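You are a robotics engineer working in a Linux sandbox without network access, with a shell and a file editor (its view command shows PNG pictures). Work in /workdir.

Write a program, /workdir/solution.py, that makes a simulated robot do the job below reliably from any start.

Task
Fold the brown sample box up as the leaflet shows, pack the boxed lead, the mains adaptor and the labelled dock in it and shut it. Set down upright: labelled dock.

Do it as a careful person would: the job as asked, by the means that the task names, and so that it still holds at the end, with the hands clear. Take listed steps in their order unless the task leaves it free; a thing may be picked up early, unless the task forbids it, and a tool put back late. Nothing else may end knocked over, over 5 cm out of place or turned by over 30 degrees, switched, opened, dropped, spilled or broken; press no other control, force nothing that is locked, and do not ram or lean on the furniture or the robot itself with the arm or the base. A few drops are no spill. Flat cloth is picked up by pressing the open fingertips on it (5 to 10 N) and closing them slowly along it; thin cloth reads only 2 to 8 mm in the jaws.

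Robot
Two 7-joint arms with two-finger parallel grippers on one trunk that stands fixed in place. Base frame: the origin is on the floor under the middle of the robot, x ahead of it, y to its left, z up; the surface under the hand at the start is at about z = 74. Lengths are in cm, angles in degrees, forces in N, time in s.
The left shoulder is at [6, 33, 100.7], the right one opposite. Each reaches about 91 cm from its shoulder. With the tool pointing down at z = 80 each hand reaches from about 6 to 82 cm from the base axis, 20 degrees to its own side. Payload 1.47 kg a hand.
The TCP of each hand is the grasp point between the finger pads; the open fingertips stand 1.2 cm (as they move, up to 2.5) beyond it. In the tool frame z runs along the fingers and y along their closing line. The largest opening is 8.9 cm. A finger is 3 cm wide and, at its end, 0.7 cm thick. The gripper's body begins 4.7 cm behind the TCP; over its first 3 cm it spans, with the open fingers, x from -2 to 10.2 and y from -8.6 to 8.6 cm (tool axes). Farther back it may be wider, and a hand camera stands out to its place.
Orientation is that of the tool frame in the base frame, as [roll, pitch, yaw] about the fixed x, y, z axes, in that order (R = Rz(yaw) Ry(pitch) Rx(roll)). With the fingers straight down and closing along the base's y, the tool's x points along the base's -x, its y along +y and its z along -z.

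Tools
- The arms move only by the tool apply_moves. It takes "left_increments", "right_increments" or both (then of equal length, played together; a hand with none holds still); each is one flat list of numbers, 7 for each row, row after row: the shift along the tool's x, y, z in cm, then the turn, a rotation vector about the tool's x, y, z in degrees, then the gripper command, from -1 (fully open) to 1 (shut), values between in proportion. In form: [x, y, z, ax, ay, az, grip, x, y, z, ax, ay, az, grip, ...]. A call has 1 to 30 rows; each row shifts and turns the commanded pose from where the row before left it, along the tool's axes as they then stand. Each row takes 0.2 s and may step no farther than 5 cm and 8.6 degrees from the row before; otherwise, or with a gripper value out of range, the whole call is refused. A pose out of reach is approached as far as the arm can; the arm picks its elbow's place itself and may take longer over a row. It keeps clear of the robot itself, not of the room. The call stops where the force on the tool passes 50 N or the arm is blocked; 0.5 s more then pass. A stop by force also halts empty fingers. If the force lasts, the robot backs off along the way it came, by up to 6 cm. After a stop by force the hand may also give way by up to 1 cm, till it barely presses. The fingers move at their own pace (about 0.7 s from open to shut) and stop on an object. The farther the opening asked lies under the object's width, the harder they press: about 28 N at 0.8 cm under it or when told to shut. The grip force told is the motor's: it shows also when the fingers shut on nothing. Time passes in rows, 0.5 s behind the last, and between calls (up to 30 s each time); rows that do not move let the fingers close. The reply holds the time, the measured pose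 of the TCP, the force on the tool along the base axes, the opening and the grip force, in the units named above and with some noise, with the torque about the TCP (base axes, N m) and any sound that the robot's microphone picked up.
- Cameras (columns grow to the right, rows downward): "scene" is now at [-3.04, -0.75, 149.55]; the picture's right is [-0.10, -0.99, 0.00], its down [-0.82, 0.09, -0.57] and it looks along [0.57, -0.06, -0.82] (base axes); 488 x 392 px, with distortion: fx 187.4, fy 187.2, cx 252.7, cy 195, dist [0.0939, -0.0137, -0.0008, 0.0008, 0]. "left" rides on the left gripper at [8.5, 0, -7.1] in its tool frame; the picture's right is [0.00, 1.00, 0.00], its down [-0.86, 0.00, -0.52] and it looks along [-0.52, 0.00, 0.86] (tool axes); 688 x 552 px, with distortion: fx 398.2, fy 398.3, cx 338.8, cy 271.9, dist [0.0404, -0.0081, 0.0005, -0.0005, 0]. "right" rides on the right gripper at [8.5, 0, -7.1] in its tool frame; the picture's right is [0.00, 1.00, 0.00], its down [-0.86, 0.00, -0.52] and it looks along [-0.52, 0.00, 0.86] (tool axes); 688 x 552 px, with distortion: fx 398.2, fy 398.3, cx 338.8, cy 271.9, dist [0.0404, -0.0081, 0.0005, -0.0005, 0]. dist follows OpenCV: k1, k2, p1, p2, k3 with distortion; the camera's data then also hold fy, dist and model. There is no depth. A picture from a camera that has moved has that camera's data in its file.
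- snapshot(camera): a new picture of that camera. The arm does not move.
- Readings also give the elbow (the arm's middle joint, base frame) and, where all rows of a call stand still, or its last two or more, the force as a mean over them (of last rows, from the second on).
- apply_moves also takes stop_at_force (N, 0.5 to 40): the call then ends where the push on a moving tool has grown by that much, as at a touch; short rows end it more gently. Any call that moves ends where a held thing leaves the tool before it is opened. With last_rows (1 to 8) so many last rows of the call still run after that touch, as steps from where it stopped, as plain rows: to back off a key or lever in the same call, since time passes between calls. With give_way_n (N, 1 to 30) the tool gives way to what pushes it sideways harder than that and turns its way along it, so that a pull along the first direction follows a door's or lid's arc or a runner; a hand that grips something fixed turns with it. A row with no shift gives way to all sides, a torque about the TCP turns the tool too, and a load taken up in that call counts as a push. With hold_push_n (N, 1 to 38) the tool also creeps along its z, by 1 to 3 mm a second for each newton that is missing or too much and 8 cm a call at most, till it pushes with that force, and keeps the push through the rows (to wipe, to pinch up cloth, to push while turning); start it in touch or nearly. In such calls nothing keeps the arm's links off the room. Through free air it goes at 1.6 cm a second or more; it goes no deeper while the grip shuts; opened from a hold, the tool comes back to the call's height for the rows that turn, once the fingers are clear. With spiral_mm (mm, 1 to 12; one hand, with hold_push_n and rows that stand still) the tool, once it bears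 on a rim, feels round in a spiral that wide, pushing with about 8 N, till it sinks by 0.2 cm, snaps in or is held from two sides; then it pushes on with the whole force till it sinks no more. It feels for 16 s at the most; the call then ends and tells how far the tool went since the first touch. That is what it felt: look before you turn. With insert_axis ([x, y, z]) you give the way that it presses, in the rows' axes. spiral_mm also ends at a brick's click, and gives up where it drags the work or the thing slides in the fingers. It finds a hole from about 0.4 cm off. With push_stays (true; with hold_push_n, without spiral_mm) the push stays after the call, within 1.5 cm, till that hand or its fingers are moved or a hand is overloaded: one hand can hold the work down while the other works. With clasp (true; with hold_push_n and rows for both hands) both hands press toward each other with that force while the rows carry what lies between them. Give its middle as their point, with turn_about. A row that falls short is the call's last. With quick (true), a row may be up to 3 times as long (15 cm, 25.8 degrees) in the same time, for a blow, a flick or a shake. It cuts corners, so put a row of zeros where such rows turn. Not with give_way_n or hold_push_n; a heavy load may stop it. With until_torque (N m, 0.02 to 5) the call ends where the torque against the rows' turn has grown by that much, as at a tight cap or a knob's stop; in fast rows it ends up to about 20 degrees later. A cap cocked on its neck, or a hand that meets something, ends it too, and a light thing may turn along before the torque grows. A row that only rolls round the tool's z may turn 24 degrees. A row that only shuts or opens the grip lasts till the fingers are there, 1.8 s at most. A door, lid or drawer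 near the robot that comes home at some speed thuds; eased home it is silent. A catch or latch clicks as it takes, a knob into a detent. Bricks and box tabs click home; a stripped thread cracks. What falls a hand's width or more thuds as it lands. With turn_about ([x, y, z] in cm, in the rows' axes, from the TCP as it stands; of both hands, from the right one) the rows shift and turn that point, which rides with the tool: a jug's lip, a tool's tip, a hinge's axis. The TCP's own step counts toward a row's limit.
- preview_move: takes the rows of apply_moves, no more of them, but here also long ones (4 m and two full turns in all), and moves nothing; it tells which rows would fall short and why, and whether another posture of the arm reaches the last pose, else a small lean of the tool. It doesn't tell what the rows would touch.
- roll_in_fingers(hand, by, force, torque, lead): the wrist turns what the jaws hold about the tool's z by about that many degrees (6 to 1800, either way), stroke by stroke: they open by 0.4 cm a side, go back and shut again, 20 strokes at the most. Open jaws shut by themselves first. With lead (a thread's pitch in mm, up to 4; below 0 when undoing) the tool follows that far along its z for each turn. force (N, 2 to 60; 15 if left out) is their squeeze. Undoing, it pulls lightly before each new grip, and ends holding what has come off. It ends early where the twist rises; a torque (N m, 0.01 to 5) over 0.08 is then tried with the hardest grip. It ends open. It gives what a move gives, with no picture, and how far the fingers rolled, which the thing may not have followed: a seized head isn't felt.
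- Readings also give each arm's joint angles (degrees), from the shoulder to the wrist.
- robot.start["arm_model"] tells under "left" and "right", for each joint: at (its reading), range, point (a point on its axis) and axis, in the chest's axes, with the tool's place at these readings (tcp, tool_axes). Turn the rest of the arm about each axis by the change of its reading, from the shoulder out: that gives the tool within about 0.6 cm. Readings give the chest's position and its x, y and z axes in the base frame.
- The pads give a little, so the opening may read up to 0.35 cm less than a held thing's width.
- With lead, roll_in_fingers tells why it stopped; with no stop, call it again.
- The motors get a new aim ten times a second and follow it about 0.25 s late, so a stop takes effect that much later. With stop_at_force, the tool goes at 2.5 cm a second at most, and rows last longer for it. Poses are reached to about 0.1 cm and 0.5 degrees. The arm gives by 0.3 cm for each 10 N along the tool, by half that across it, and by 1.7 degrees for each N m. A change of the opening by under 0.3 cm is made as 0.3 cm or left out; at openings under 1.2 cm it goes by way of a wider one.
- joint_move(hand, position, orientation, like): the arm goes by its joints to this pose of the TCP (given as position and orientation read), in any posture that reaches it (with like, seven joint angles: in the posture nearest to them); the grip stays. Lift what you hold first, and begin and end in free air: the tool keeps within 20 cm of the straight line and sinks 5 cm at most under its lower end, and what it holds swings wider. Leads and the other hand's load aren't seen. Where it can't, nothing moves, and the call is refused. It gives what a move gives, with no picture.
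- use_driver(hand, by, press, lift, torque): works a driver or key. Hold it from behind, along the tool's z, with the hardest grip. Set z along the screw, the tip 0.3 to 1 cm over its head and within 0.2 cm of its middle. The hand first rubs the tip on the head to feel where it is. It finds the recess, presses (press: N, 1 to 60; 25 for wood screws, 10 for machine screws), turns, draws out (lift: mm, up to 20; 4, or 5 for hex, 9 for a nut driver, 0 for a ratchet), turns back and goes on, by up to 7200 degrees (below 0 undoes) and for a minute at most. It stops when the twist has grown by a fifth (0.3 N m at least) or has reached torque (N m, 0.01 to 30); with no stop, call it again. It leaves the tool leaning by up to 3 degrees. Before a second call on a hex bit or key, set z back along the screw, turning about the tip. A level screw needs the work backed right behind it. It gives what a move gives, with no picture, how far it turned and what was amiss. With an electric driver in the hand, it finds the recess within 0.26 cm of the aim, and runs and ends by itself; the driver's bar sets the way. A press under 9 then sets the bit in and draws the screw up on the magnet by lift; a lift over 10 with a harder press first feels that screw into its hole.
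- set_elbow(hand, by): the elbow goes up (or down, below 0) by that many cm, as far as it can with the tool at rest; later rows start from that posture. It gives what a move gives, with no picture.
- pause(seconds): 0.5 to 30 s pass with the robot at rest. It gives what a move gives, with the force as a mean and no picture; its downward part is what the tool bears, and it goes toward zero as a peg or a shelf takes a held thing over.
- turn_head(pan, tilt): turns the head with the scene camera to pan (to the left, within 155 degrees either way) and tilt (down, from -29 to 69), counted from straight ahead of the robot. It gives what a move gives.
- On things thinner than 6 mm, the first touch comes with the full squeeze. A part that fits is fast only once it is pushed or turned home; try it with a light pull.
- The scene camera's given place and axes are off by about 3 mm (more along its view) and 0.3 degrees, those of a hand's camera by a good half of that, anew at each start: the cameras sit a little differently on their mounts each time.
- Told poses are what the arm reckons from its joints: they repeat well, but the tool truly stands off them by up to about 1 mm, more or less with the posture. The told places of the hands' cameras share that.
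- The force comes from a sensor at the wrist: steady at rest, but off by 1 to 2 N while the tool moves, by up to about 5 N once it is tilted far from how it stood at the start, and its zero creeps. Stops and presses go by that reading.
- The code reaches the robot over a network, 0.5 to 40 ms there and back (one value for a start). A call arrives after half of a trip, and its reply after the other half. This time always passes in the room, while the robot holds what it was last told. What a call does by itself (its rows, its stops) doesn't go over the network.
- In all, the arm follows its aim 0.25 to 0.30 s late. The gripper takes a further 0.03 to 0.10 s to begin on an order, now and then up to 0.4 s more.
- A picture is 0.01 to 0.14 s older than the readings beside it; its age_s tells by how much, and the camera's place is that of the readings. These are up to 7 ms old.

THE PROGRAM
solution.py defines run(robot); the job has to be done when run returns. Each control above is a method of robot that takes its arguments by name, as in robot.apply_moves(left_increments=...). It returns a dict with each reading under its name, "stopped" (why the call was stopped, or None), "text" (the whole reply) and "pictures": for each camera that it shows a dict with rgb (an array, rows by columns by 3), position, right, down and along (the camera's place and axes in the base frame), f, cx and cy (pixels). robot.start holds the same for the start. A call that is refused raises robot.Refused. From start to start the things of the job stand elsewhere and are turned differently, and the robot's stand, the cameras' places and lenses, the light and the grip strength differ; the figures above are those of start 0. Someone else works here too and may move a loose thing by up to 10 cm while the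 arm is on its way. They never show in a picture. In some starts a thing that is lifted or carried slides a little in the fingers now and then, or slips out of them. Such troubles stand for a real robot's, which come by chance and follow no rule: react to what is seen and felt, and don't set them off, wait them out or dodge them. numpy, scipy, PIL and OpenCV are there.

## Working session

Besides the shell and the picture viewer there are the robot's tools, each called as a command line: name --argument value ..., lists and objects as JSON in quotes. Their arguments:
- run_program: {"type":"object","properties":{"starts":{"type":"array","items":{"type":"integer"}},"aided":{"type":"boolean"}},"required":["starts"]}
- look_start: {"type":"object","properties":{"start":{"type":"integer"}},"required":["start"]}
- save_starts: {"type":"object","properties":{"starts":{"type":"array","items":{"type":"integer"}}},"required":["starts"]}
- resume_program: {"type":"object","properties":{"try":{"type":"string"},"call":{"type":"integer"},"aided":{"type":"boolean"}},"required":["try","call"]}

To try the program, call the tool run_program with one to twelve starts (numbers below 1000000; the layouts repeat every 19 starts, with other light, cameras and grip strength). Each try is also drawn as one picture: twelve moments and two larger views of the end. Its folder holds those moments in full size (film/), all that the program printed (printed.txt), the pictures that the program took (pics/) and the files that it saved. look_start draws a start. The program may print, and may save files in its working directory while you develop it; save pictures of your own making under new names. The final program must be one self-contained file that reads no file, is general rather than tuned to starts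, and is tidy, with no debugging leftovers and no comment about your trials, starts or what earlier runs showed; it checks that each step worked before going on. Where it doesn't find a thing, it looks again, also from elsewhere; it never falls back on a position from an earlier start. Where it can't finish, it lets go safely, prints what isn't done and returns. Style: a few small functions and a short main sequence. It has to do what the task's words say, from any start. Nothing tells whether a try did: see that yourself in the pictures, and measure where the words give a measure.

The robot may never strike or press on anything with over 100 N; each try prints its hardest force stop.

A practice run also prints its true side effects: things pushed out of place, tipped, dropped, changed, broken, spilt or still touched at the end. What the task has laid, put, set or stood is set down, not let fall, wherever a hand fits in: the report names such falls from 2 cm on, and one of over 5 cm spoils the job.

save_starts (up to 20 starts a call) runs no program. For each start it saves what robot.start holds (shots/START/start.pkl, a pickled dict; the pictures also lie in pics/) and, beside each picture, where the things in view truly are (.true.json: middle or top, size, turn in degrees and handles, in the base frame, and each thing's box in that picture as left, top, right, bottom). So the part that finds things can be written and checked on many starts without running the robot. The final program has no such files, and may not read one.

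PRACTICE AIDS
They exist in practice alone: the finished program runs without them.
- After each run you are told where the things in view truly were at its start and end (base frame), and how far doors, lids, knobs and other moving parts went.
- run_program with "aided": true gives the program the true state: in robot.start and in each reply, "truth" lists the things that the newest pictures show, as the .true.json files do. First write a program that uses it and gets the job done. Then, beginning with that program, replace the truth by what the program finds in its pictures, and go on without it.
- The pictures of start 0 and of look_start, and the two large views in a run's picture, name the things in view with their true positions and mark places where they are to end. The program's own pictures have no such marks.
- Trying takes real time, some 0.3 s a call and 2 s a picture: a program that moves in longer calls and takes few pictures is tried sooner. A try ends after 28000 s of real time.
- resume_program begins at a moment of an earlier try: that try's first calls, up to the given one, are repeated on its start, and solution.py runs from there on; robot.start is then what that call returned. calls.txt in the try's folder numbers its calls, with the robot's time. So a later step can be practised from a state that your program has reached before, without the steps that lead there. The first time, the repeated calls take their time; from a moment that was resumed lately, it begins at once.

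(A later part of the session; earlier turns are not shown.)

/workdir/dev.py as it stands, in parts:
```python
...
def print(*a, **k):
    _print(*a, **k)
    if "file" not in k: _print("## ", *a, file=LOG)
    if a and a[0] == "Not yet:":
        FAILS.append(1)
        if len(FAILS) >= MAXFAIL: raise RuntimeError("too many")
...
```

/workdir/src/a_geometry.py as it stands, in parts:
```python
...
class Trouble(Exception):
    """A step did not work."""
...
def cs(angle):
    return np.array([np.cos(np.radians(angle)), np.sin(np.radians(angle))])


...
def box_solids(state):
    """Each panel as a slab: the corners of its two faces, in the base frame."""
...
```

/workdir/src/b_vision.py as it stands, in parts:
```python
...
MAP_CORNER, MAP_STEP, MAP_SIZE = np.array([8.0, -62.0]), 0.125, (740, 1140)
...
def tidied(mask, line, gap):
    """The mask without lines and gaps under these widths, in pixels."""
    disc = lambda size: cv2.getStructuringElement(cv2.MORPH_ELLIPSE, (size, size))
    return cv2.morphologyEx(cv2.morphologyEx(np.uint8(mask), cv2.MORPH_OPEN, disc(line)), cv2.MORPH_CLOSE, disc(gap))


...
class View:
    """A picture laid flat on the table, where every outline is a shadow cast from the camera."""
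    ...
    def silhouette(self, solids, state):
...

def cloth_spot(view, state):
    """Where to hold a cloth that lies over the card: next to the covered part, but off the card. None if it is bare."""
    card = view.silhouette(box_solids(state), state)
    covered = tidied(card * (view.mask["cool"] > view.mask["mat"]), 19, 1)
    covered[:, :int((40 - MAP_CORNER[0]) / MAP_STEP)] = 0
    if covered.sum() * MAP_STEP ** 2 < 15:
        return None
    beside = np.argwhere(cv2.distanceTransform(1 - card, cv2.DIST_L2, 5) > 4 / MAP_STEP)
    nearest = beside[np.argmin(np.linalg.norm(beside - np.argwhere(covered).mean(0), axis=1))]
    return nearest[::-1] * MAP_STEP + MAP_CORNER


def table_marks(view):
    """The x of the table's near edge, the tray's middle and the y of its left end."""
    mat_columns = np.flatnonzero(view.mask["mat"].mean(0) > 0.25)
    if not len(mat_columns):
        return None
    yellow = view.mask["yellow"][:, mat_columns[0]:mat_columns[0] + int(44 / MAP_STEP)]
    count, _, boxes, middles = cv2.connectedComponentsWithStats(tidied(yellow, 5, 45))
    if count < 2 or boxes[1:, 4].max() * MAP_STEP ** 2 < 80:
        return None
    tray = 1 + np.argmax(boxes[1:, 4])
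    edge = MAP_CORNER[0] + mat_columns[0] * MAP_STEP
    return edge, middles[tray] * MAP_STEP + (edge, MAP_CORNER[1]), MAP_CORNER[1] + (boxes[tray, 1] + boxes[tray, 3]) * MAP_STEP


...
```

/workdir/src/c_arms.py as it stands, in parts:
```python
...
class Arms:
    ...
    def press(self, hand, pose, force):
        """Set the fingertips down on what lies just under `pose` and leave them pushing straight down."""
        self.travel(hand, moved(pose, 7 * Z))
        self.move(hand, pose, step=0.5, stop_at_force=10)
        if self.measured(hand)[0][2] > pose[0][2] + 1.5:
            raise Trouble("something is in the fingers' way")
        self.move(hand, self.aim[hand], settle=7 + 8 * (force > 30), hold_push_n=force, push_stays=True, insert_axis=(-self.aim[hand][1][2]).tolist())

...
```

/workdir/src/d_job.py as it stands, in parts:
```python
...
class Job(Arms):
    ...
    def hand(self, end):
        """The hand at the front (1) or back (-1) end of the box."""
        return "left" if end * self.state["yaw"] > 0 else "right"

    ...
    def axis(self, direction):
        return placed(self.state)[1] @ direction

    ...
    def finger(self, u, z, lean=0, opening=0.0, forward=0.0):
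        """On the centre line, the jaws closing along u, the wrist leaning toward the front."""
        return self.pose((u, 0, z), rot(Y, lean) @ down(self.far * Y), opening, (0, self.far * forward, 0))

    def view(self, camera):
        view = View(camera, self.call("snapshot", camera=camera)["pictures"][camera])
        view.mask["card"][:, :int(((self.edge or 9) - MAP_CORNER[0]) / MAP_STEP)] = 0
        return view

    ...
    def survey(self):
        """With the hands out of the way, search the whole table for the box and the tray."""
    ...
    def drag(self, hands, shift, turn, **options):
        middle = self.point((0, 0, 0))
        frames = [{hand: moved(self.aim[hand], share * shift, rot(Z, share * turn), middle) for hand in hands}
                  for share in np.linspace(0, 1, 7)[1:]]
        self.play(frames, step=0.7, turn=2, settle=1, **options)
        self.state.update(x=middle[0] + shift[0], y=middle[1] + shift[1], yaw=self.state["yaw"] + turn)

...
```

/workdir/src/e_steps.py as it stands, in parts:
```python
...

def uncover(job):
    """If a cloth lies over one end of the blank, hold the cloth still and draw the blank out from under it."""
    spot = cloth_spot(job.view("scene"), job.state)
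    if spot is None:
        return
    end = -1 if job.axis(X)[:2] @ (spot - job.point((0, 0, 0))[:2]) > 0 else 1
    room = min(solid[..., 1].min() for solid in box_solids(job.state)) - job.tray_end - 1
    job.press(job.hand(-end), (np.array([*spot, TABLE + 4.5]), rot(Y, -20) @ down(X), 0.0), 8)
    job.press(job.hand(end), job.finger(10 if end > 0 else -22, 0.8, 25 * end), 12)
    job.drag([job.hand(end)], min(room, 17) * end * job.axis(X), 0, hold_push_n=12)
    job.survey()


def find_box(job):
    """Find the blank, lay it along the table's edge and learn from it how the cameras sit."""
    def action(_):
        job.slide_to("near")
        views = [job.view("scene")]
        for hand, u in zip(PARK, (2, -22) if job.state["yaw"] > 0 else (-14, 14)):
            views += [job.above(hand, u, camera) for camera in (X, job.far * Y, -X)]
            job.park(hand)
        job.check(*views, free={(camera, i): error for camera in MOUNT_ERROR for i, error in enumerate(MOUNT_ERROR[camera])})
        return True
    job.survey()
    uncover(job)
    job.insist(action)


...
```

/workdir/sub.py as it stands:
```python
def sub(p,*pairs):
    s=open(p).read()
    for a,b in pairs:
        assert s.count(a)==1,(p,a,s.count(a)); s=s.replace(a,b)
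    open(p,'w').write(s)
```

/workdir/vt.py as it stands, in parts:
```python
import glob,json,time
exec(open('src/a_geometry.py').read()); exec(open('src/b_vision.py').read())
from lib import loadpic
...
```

View /workdir/v.png

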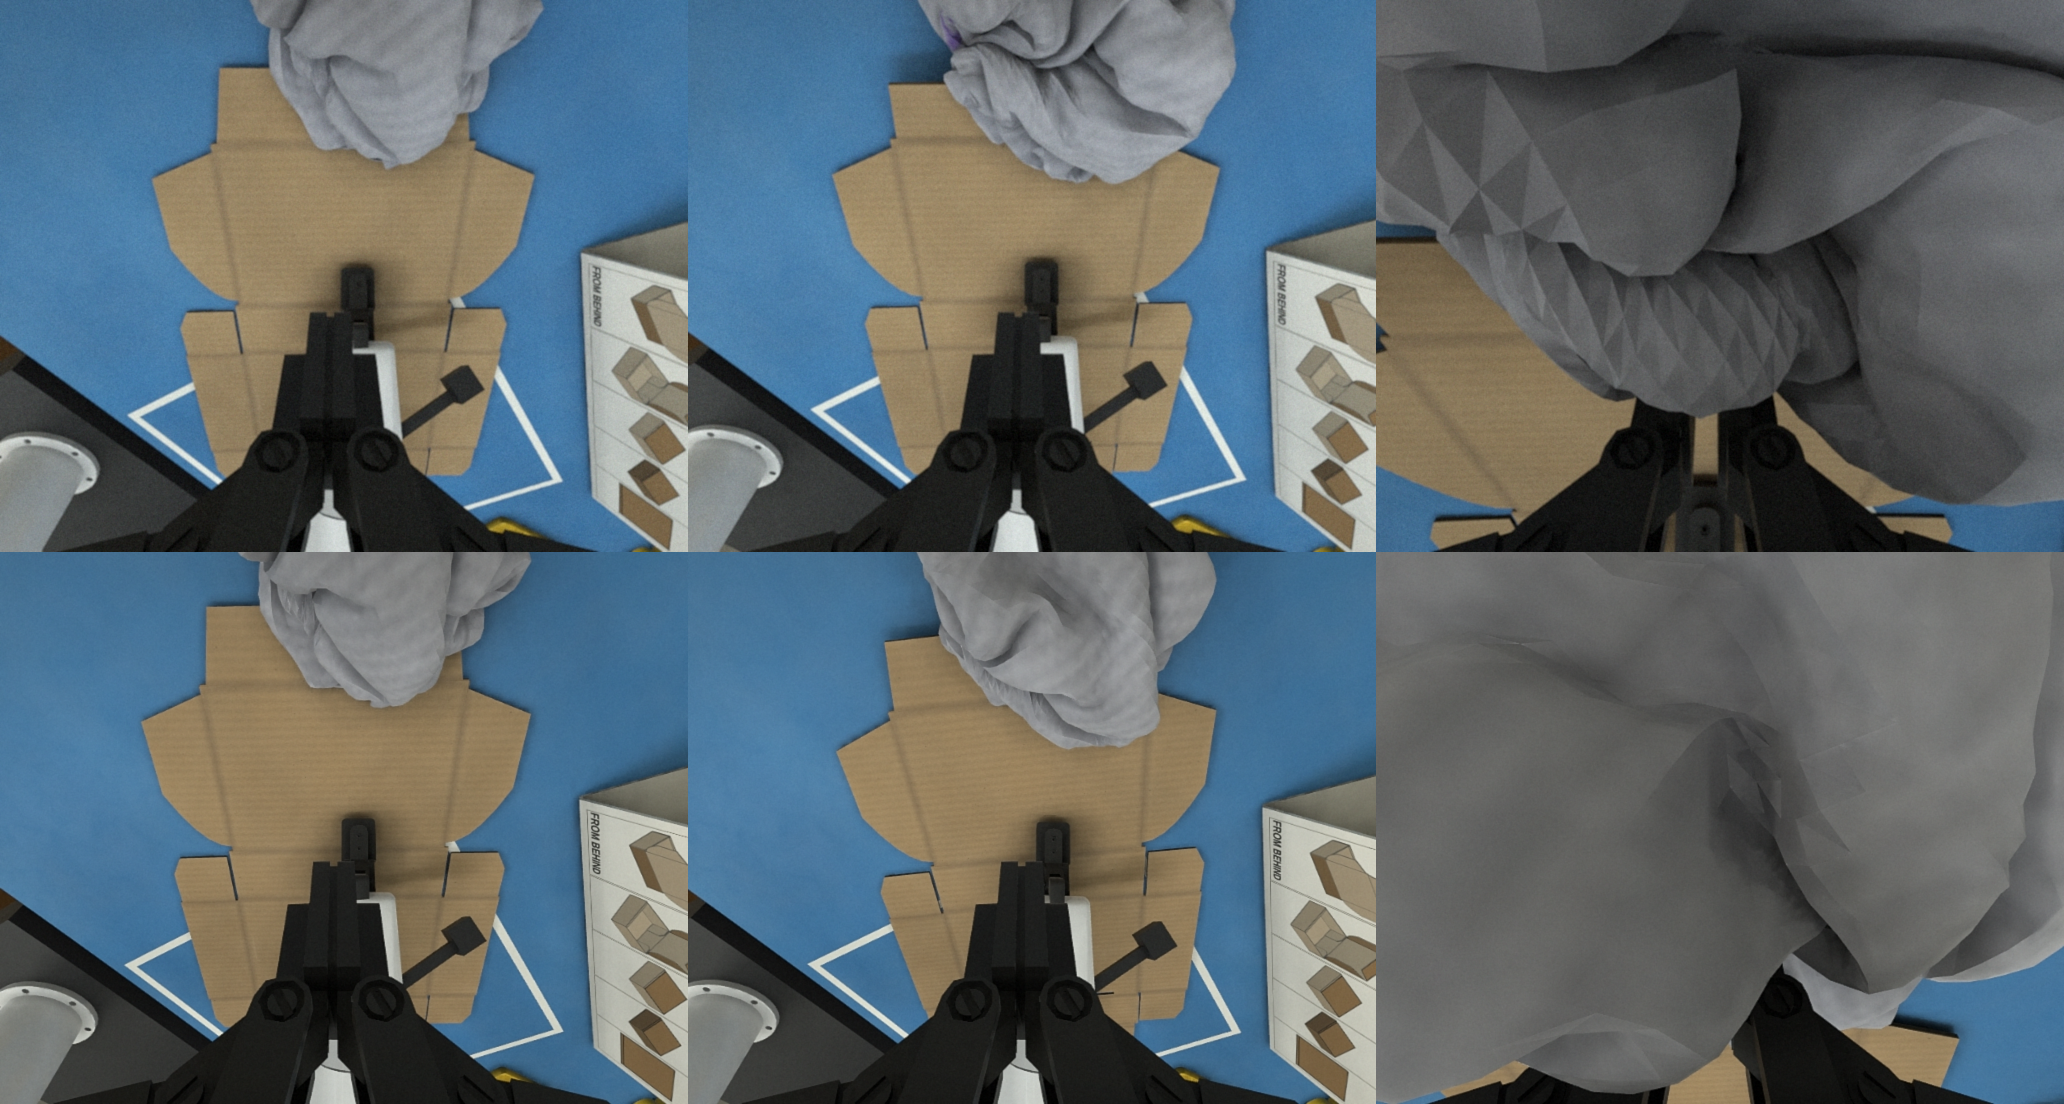

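```bash
cd /workdir; grep -l "limit at 127" runs/*/log.txt; cat dev.py | head -120; cat mk.py
```

```text
runs/047_start6/log.txt


# ================================================================ development wrapper (not in the final file)
import os, pickle, sys, time, traceback
np.set_printoptions(precision=1, suppress=True, linewidth=200)
LOG = open("log.txt", "w", buffering=1)
TRUE = {"side": "%s side", "wing": "%s lid wing", "front": "front wall", "top": "wall top", "inner": "inner wall",
        "back": "back wall", "lid": "lid", "flap": "lid flap"}
def true_name(k):
    lr = lambda s: "right" if s > 0 else "left"
    if isinstance(k, str): return TRUE.get(k)
    if k[0] == "ear": return f"{lr(k[2])} {'front' if k[1] > 0 else 'back'} ear"
    return TRUE[k[0]] % lr(k[1])
def short(k): return k[:2] if isinstance(k, str) else k[0][0] + "".join("+" if x > 0 else "-" for x in k[1:])
def log(*a): print(*a, file=LOG)
def where():
    f, n = sys._getframe(), []
    while f: n.append(f.f_code.co_name); f = f.f_back
    skip = ("play", "move", "insist", "action", "run", "<module>", "<lambda>", "call", "where", "control", "dev_insist", "_run", "dev_fits", "<listcomp>", "dev_main")
    n = n[:n.index("run")] if "run" in n else n
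    return "<".join([x for x in n if x not in skip][:3])
class Proxy:
    def __init__(s, robot, n):
        s.robot, s.start, s.Refused, s.n, s.T, s.t = robot, robot.start, robot.Refused, n, {}, 0
        s.note(robot.start)
    def note(s, r):
        t = r.get("truth", []); t = t if isinstance(t, list) else t["things"]
        for x in t: s.T[x["name"].replace("brown sample box ", "")] = x
        s.t = r.get("t", s.t)
    def changes(s):
        out, seen = [], s.__dict__.setdefault("seen", {})
        for k in PANELS:
            t = s.T.get(true_name(k), {}).get("now")
            if t is not None and abs(t - seen.get(k, 0)) >= 1: seen[k] = t; out.append(f"{short(k)}={t:.0f}")
        for k, t in s.T.items():
            if "now" not in t and "centre" in t:
                p = np.array([*t["centre"], t.get("yaw", 0), t.get("tilt", 0)])
                if k not in seen: seen[k] = p
                if max(abs(p - seen[k]) / (0.4, 0.4, 0.4, 3, 3)) > 1: seen[k] = p; out.append(f"{k.split()[-1]}{p}")
        return "{" + " ".join(out) + "}" if out else ""
    def __getattr__(s, name):
        def control(**k):
            try: r = getattr(s.robot, name)(**k)
            except s.Refused as e:
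                log("REFUSED", name, where(), e); raise
            s.n += 1; s.note(r)
            w = where(); hands = [h for h in PARK if h + "_increments" in k or k.get("hand") == h]
            txt = " ".join(f"{h[0]}{np.array(r[h + '_position'])} F{np.array(r.get(h + '_mean force', r[h + '_force']))} w{r[h + '_opening']:.1f}/{r[h + '_finger_force']:.0f}"
                           + (f" q{np.round(r[h + '_joint angles']).astype(int)} e{np.array(r[h + '_elbow'])}" if name != "apply_moves" or w.startswith("travel") else "") for h in hands)
            odd = [l for l in r.get("text", "").split("\n") if l and not l.startswith(("t:", "left_", "right_", "chest", "head", "stopped", "STOPPED", "stops so far", "truth", "taken")) and "joints allow" not in l]
            log(f"{s.n} {s.t:.0f}s {name[:5]} {k.get('camera', '')} {where()} {txt}", s.changes(), "STOP " + r["stopped"] if r.get("stopped") else "", "!! " + " | ".join(odd)[:300] if odd else "")
            return r
        return control
def compare(job, state):
    T = job.robot.T; b = T.get("brown sample box")
    out = f"({state['x']:.1f},{state['y']:.1f},{state['yaw']:.1f})"
    if b: out += f" err({state['x'] - b['centre'][0]:.1f},{state['y'] - b['centre'][1]:.1f},{wrap(state['yaw'] - b['yaw'] + 90):.1f}) tilt {state['base']:.0f}/{b['tilt']}"
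    for k in PANELS:
        if k == "base": continue
        t = T.get(true_name(k), {}).get("now")
        if abs(state[k]) > 0.5 or t and abs(t) > 1.5: out += f" {short(k)}={state[k]:.0f}" + (f"/{t:.0f}" if t is not None else "")
    return out
_fit_box, _refine, _insist, _fit_item, _run = fit_box, refine, Job.insist, fit_item, run
JOB, FITTED = [], []
def refine(*a):
    FITTED.append(_refine(*a)); return FITTED[-1]
def fit_box(views, state, doubts, free=()):
    before, t0 = dict(state), time.time()
    good = _fit_box(views, state, doubts, free)
    job = JOB[0]
    pickle.dump(dict(before=before, after=state, doubts=doubts, free=free, views=[v.n for v in views], truth=job.robot.T), open(f"fit_{job.robot.n:03d}.pkl", "wb"))
    log("   FIT" if good else "   BADFIT", f"{FITTED[-1]:.0f}cm {time.time() - t0:.1f}s", compare(job, state))
    if free: log("   mounts", np.round(100 * np.array([state[k] for k in dict(free)])).astype(int))
    return good
def fit_item(view, box, state):
    pickle.dump(dict(box=box, item=state, view=view.n, truth=JOB[0].robot.T), open(f"item_{JOB[0].robot.n:03d}.pkl", "wb"))
    state, score = _fit_item(view, box, state)
    name = [k for k in ITEMS if ITEMS[k]["colour"] == state["colour"]][0]; t = JOB[0].robot.T.get(name)
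    log("   ITEM", name, f"score {score:.2f} ({state['x']:.1f},{state['y']:.1f},{state['yaw']:.0f})", t and (t["centre"], t["yaw"], t["tilt"]))
    return state, score
_view = Job.view
def dev_view(job, camera):
    v = _view(job, camera); v.n = (job.robot.n, camera); return v
Job.view = dev_view
def checkpoint(job, tag):
    data = {k: v for k, v in vars(job).items() if k not in ("robot", "reading")}
    pickle.dump(data, open(f"cp_{job.robot.n:03d}.pkl", "wb")); log(f"== CP {job.robot.n} {tag}")
def dev_insist(job, action, *a):
    checkpoint(job, where()); return _insist(job, action, *a)
Job.insist = dev_insist
_print = print
def print(*a, **k):
    _print(*a, **k)
    if "file" not in k: _print("## ", *a, file=LOG)
    if a and a[0] == "Not yet:":
        FAILS.append(1)
        if len(FAILS) >= MAXFAIL: raise RuntimeError("too many")
FAILS, MAXFAIL = [], 7
def run(robot):
    log(os.getcwd(), sys.argv, [k for k in robot.start if "left" not in k and "right" not in k])
    job = Job(Proxy(robot, RESUME_CALL)); JOB.append(job)
    if RESUME: vars(job).update(pickle.loads(RESUME))
    try:
        for step in PLAN():
            checkpoint(job, "STEP " + step.__name__); step(job)
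        print("DONE")
    except Trouble as trouble:
        print("TROUBLE", trouble); log(traceback.format_exc()[-900:])
    except Exception:
        print(traceback.format_exc()[-300:]); log(traceback.format_exc()[-1500:])
    checkpoint(job, "END")
    for c in ("scene",): job.view(c)
    print(f"t={job.robot.t:.0f} calls={job.robot.n}", compare(job, job.state))
"""mk.py final | mk.py PLAN_EXPR [run_dir call]  -> solution.py"""
import sys,glob
src=''.join(open(f).read() for f in sorted(glob.glob('src/*.py')))
if sys.argv[1]!='final':
    call,data=0,None
    if len(sys.argv)>2:
        call=int(sys.argv[3]); data=open(glob.glob(f'runs/{sys.argv[2]}*/cp_{call:03d}.pkl')[0],'rb').read()
    plan=sys.argv[1]
    if ':' in plan and 'lambda' not in plan: plan=f'list(STEPS.values())[{plan}]'
    extra=open('extra.py').read() if glob.glob('extra.py') else ''
    src+=open('dev.py').read()+extra+f'\nRESUME_CALL, RESUME = {call}, {data!r}\nPLAN = lambda: {plan}\n'
compile(src,'solution.py','exec'); open('solution.py','w').write(src)
```

```bash
cd /workdir && mv extra.py extra_shirt.py.txt && cat > ed.py <<'EOF'
import re
from sub import sub
p='src/b_vision.py'; s=open(p).read()
a=s.index('def cloth_spot'); b=s.index('def table_marks')
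s=s[:a]+'''def cloth_reach(view, state):
    """The u up to which a cloth covers an end of the blank; None if it is bare."""
    covered = tidied(view.silhouette(box_solids(state), state) * (view.mask["cool"] > view.mask["mat"]), 19, 1)
    covered[:, :int((40 - MAP_CORNER[0]) / MAP_STEP)] = 0
    if covered.sum() * MAP_STEP ** 2 < 15:
        return None
    places = np.argwhere(covered)[:, ::-1] * MAP_STEP + MAP_CORNER
    return min((places - (state["x"], state["y"])) @ cs(state["yaw"]), key=abs)


'''+s[b:]
open(p,'w').write(s)
p='src/e_steps.py'; s=open(p).read()
a=s.index('def uncover'); b=s.index('def find_box')
s=s[:a]+'''def uncover(job):
    """If a cloth lies over an end of the blank, draw the blank from under it, unless the cloth comes along."""
    covered = cloth_reach(job.view("scene"), job.state)
    while covered is not None:
        end = -np.sign(covered)
        job.press(job.hand(end), job.finger(12 if end > 0 else -22, 0.6, 6 * end), 12)
        job.drag([job.hand(end)], 4 * end * job.axis(X), 0, hold_push_n=15)
        job.survey()
        before, covered = covered, cloth_reach(job.view("scene"), job.state)
        if covered is not None and abs(covered) < abs(before) + 2.5:
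            raise Trouble("a cloth is caught on the card and does not slide off it")


'''+s[b:]
open(p,'w').write(s)
EOF
python3 ed.py && cat devlib.py | head -60; ls shots | head -30; ls runs/059_start22 | head -30
```

```text
import numpy as np, pickle
from scipy.spatial.transform import Rotation as Rot
np.set_printoptions(precision=2,suppress=True,linewidth=200)
def unit(v): v=np.array(v,float); return v/np.linalg.norm(v)
def frame(z,x):
    z=unit(z);x=np.array(x,float);x=unit(x-z*(x@z)); return np.c_[x,np.cross(z,x),z]
def rot(axis,deg): return Rot.from_rotvec(unit(axis)*np.radians(deg)).as_matrix()
def rpy(R): return list(Rot.from_matrix(R).as_euler('xyz',degrees=True))
def reach(w): return np.sqrt(5.5**2-(3.5465-(8.89-w)/2)**2)-2.99
class Bot:
    def __init__(s,robot):
        s.robot=robot; s.r=robot.start; s.p={}; s.R={}; s.w={}
        for h in('left','right'): s.sync(h); s.w[h]=s.r[h+'_opening'] if s.r[h+'_opening']>0.5 else 0
        s.T={}; s.note(s.r); s.K={h:Kin(MODEL,h) for h in('left','right')}
    def note(s,r):
        s.r={**s.r,**r}
        for h in('left','right'):
            if h+'_force' in r and h+'_mean force' not in r: s.r.pop(h+'_mean force',None)
        for t in r.get('truth',[]) if isinstance(r.get('truth',[]),list) else r['truth']['things']: s.T[t['name'].replace('brown sample box ','')]=t
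    def sync(s,h):
        s.p[h]=np.array(s.r[h+'_position']); s.R[h]=Rot.from_euler('xyz',s.r[h+'_orientation'],degrees=True).as_matrix()
    def jm(s,h,p,R,like=None):
        q,e=s.K[h].ik(np.array(p,float),R)
        if e>0.1: print('   ik error',h,p,e)
        kw={'like':[float(x) for x in np.degrees(q)]}
        s.note(s.robot.joint_move(hand=h,position=list(map(float,p)),orientation=rpy(R),**kw)); s.p[h]=np.array(p,float); s.R[h]=R
    def rows(s,h,way,step,turn):
        p,R,w=s.p[h],s.R[h],s.w[h]; out=[]
        for q,Q,ww in way:
            q=np.array(q,float); rv=Rot.from_matrix(R.T@Q).as_rotvec()
            n=max(1,int(np.ceil(max(np.linalg.norm(q-p)/step,np.degrees(np.linalg.norm(rv))/turn)-1e-6)))
            for i in range(1,n+1): out.append((p+(q-p)*i/n,R@Rot.from_rotvec(rv*i/n).as_matrix(),w+(ww-w)*i/n))
            p,R,w=q,Q,ww
        return out
    def go(s,step=3,turn=8,settle=0,opts={},**ways):
        P={h:s.rows(h,w,step,turn) for h,w in ways.items()}
        n=max(map(len,P.values()))+settle
        for h in P: P[h]+= [P[h][-1]]*(n-len(P[h]))
        for i in range(0,n,30):
            kw={}
            for h in P:
                inc=[]
                for q,Q,w in P[h][i:i+30]:
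                    inc+=[*(s.R[h].T@(q-s.p[h])),*Rot.from_matrix(s.R[h].T@Q).as_rotvec(degrees=True),float(np.clip(1-2*w/8.89,-1,1))]
                    s.p[h],s.R[h],s.w[h]=q,Q,w
                kw[h+'_increments']=[float(x) for x in inc]
            s.note(s.robot.apply_moves(**kw,**opts))
            odd=[l for l in s.r['text'].split('\n') if not l.startswith(('t:','left_','right_','chest','head','stopped','STOPPED','stops so far')) and 'joints allow' not in l and 'as much as was asked' not in l]
            if odd: print('   !!',odd)
            if any('out of reach' in l for l in odd): raise RuntimeError('short')
            if s.r['stopped'] or 'hold_push_n' in opts:
                if s.r['stopped'] and 'as much as was asked' not in s.r['stopped']: print('   stopped:',s.r['stopped'])
                for h in P: s.sync(h)
                if s.r['stopped']: break
        return s.r
    def snap(s,c):
        s.note(s.robot.snapshot(camera=c)); return s.r['pictures'][c]
    def show(s,tag,h=None):
        t=s.r.get('truth',[]); t=t if isinstance(t,list) else t['things']
        a=' '.join(f"{''.join(w[0] for w in x['name'].split()[3:])}={x['now']:.0f}" for x in t if 'now' in x)
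0
1
10
1006
1009
11
12
13
14
15
16
17
18
2
25
28
3
4
5
5000
6
7
77777
8
9
calls.txt
cp_000.pkl
cp_005.pkl
cp_052.pkl
cp_082.pkl
cp_111.pkl
cp_128.pkl
cp_146.pkl
cp_164.pkl
cp_182.pkl
cp_213.pkl
cp_235.pkl
cp_254.pkl
cp_295.pkl
cp_328.pkl
cp_373.pkl
cp_379.pkl
cp_409.pkl
cp_428.pkl
cp_447.pkl
cp_481.pkl
film
film.png
fit_004.pkl
fit_012.pkl
fit_021.pkl
fit_028.pkl
fit_037.pkl
fit_052.pkl
fit_058.pkl
```

```bash
cd /workdir && python3 mk.py final && cat > ct.py <<'EOF'
import glob, json, pickle, numpy as np, cv2, solution as S
from PIL import Image
def load(p):
    d=json.load(open(p[:-4]+'.json')); d['rgb']=np.array(Image.open(p).convert('RGB')); return d
seen=set()
for d in sorted(glob.glob('runs/0[4-6]*_start*'))[::-1]:
    n=int(d.split('start')[-1])
    f=sorted(glob.glob(d+'/fit_00[3-5].pkl')); p=sorted(glob.glob(d+'/pics/00[3-7]_scene.png'))
    if n in seen or not f or not p: continue
    seen.add(n)
    st=pickle.load(open(f[0],'rb'))['after']
    v=S.View('scene',load(p[0]))
    m=v.silhouette(S.box_solids(st),st)*(v.mask['cool']>v.mask['mat'])
    m[:,:int((40-8)/0.125)]=0
    print(n,n%19,d[5:8],'raw %.1f'%(m.sum()/64),'open9 %.1f'%(S.tidied(m,9,1).sum()/64),'open19 %.1f'%(S.tidied(m,19,1).sum()/64),S.cloth_reach(v,st))
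EOF
python3 ct.py
```

```text
6 6 062 raw 155.8 open9 81.7 open19 63.2 -31.5350433133312
44 6 062 raw 140.6 open9 69.6 open19 61.7 -31.596269544905297
25 6 062 raw 191.2 open9 132.7 open19 71.6 -30.874596751705386
9 9 059 raw 161.6 open9 81.2 open19 74.4 -22.340529010461662
33 14 059 raw 84.9 open9 4.6 open19 0.0 None
30 11 059 raw 90.9 open9 4.9 open19 0.0 None
28 9 059 raw 147.5 open9 78.5 open19 70.5 -22.465525220592678
26 7 059 raw 126.2 open9 55.5 open19 0.0 None
22 3 059 raw 114.8 open9 33.3 open19 0.0 None
47 9 058 raw 146.4 open9 77.4 open19 70.2 -22.45731112922743
66 9 057 raw 143.7 open9 77.8 open19 68.0 -22.685030384248343
5 5 055 raw 71.0 open9 10.1 open19 0.0 None
4 4 055 raw 85.1 open9 7.9 open19 0.0 None
2 2 055 raw 64.7 open9 2.1 open19 0.0 None
16 16 055 raw 123.8 open9 31.9 open19 0.0 None
12 12 055 raw 157.8 open9 105.7 open19 0.0 None
11 11 055 raw 129.4 open9 36.6 open19 0.0 None
10 10 055 raw 151.8 open9 44.7 open19 0.0 None
0 0 055 raw 106.7 open9 22.5 open19 0.0 None
8 8 054 raw 61.4 open9 2.7 open19 0.0 None
18 18 054 raw 80.3 open9 6.6 open19 0.0 None
17 17 054 raw 62.5 open9 2.4 open19 0.0 None
15 15 054 raw 104.6 open9 52.8 open19 0.0 None
13 13 054 raw 102.1 open9 52.8 open19 0.0 None
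1 1 054 raw 74.9 open9 7.2 open19 0.0 None
14 14 048 raw 133.5 open9 75.9 open19 0.0 None
7 7 047 raw 91.8 open9 5.7 open19 0.0 None
3 3 047 raw 137.2 open9 88.2 open19 0.0 None
```

```bash
cd /workdir && cat > ct.py <<'EOF'
import glob, json, pickle, numpy as np, cv2, solution as S
from PIL import Image
def load(p):
    d=json.load(open(p[:-4]+'.json')); d['rgb']=np.array(Image.open(p).convert('RGB')); return d
seen=set(); ims=[]; out=[]
for d in sorted(glob.glob('runs/0[4-9]*_start*'))[::-1]:
    n=int(d.split('start')[-1])
    f=sorted(glob.glob(d+'/fit_00[3-5].pkl')); p=sorted(glob.glob(d+'/pics/00[3-7]_scene.png'))
    if n in seen or not f or not p: continue
    seen.add(n)
    st=pickle.load(open(f[0],'rb'))['after']
    v=S.View('scene',load(p[0]))
    m=v.silhouette(S.box_solids(st),st)*(v.mask['cool']>v.mask['mat'])
    m[:,:int((40-8)/0.125)]=0
    out.append('%d:%.1f'%(n,2*cv2.distanceTransform(np.uint8(m),cv2.DIST_L2,5).max()))
    if n in (12,3,25,28):
        im=np.clip(v.rgb,0,255).astype(np.uint8); im2=im.copy(); im2[m>0]=(255,0,0)
        ims.append(np.vstack([im[380:1100,80:680],im2[380:1100,80:680]]))
print(out)
Image.fromarray(np.hstack(ims)).resize((1600,960)).save('v.png')
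EOF
python3 ct.py
```

```text
['6:43.9', '44:43.9', '25:49.2', '9:52.0', '33:11.2', '30:10.0', '28:49.6', '26:14.0', '22:12.0', '47:50.3', '66:49.5', '5:11.6', '4:10.0', '2:10.0', '16:11.2', '12:13.2', '11:12.8', '10:12.4', '0:12.8', '8:10.0', '18:10.0', '17:10.4', '15:12.8', '13:11.6', '1:11.6', '14:14.0', '7:10.0', '3:13.2']
```

View /workdir/v.png

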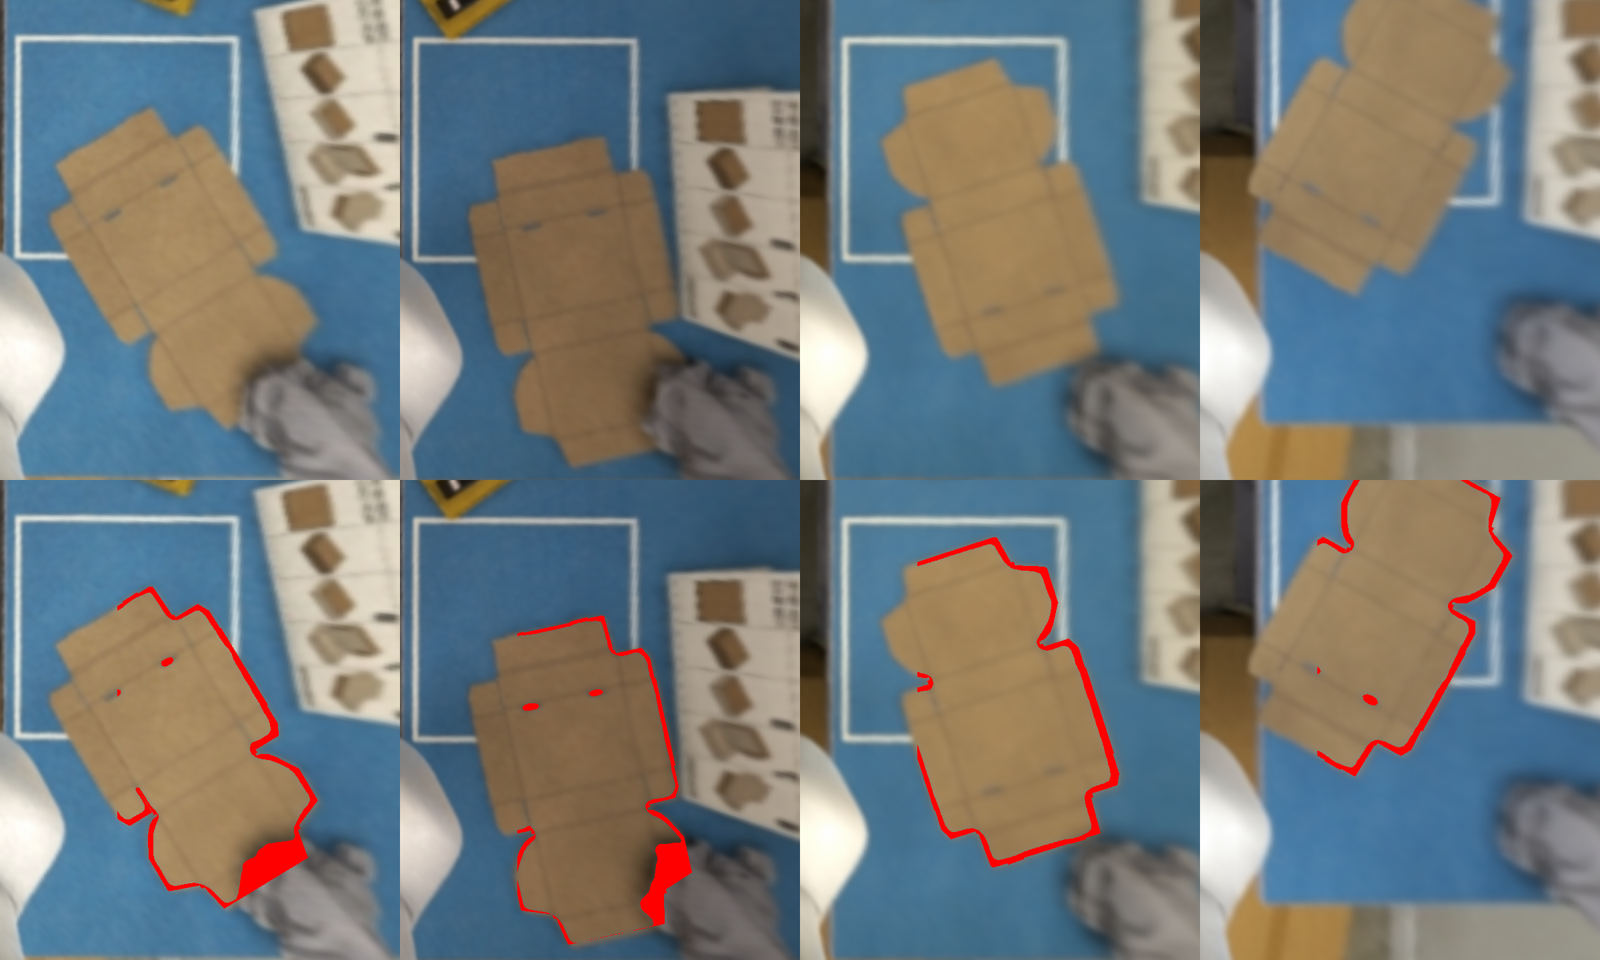

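```bash
cd /workdir && python3 - <<'EOF'
from sub import sub
sub('src/b_vision.py',('(view.mask["cool"] > view.mask["mat"]), 19, 1)','(view.mask["cool"] > view.mask["mat"]), 27, 1)'))
EOF
python3 mk.py final && wc -l solution.py && python3 -c "import solution"
```

```text
1135 solution.py
```

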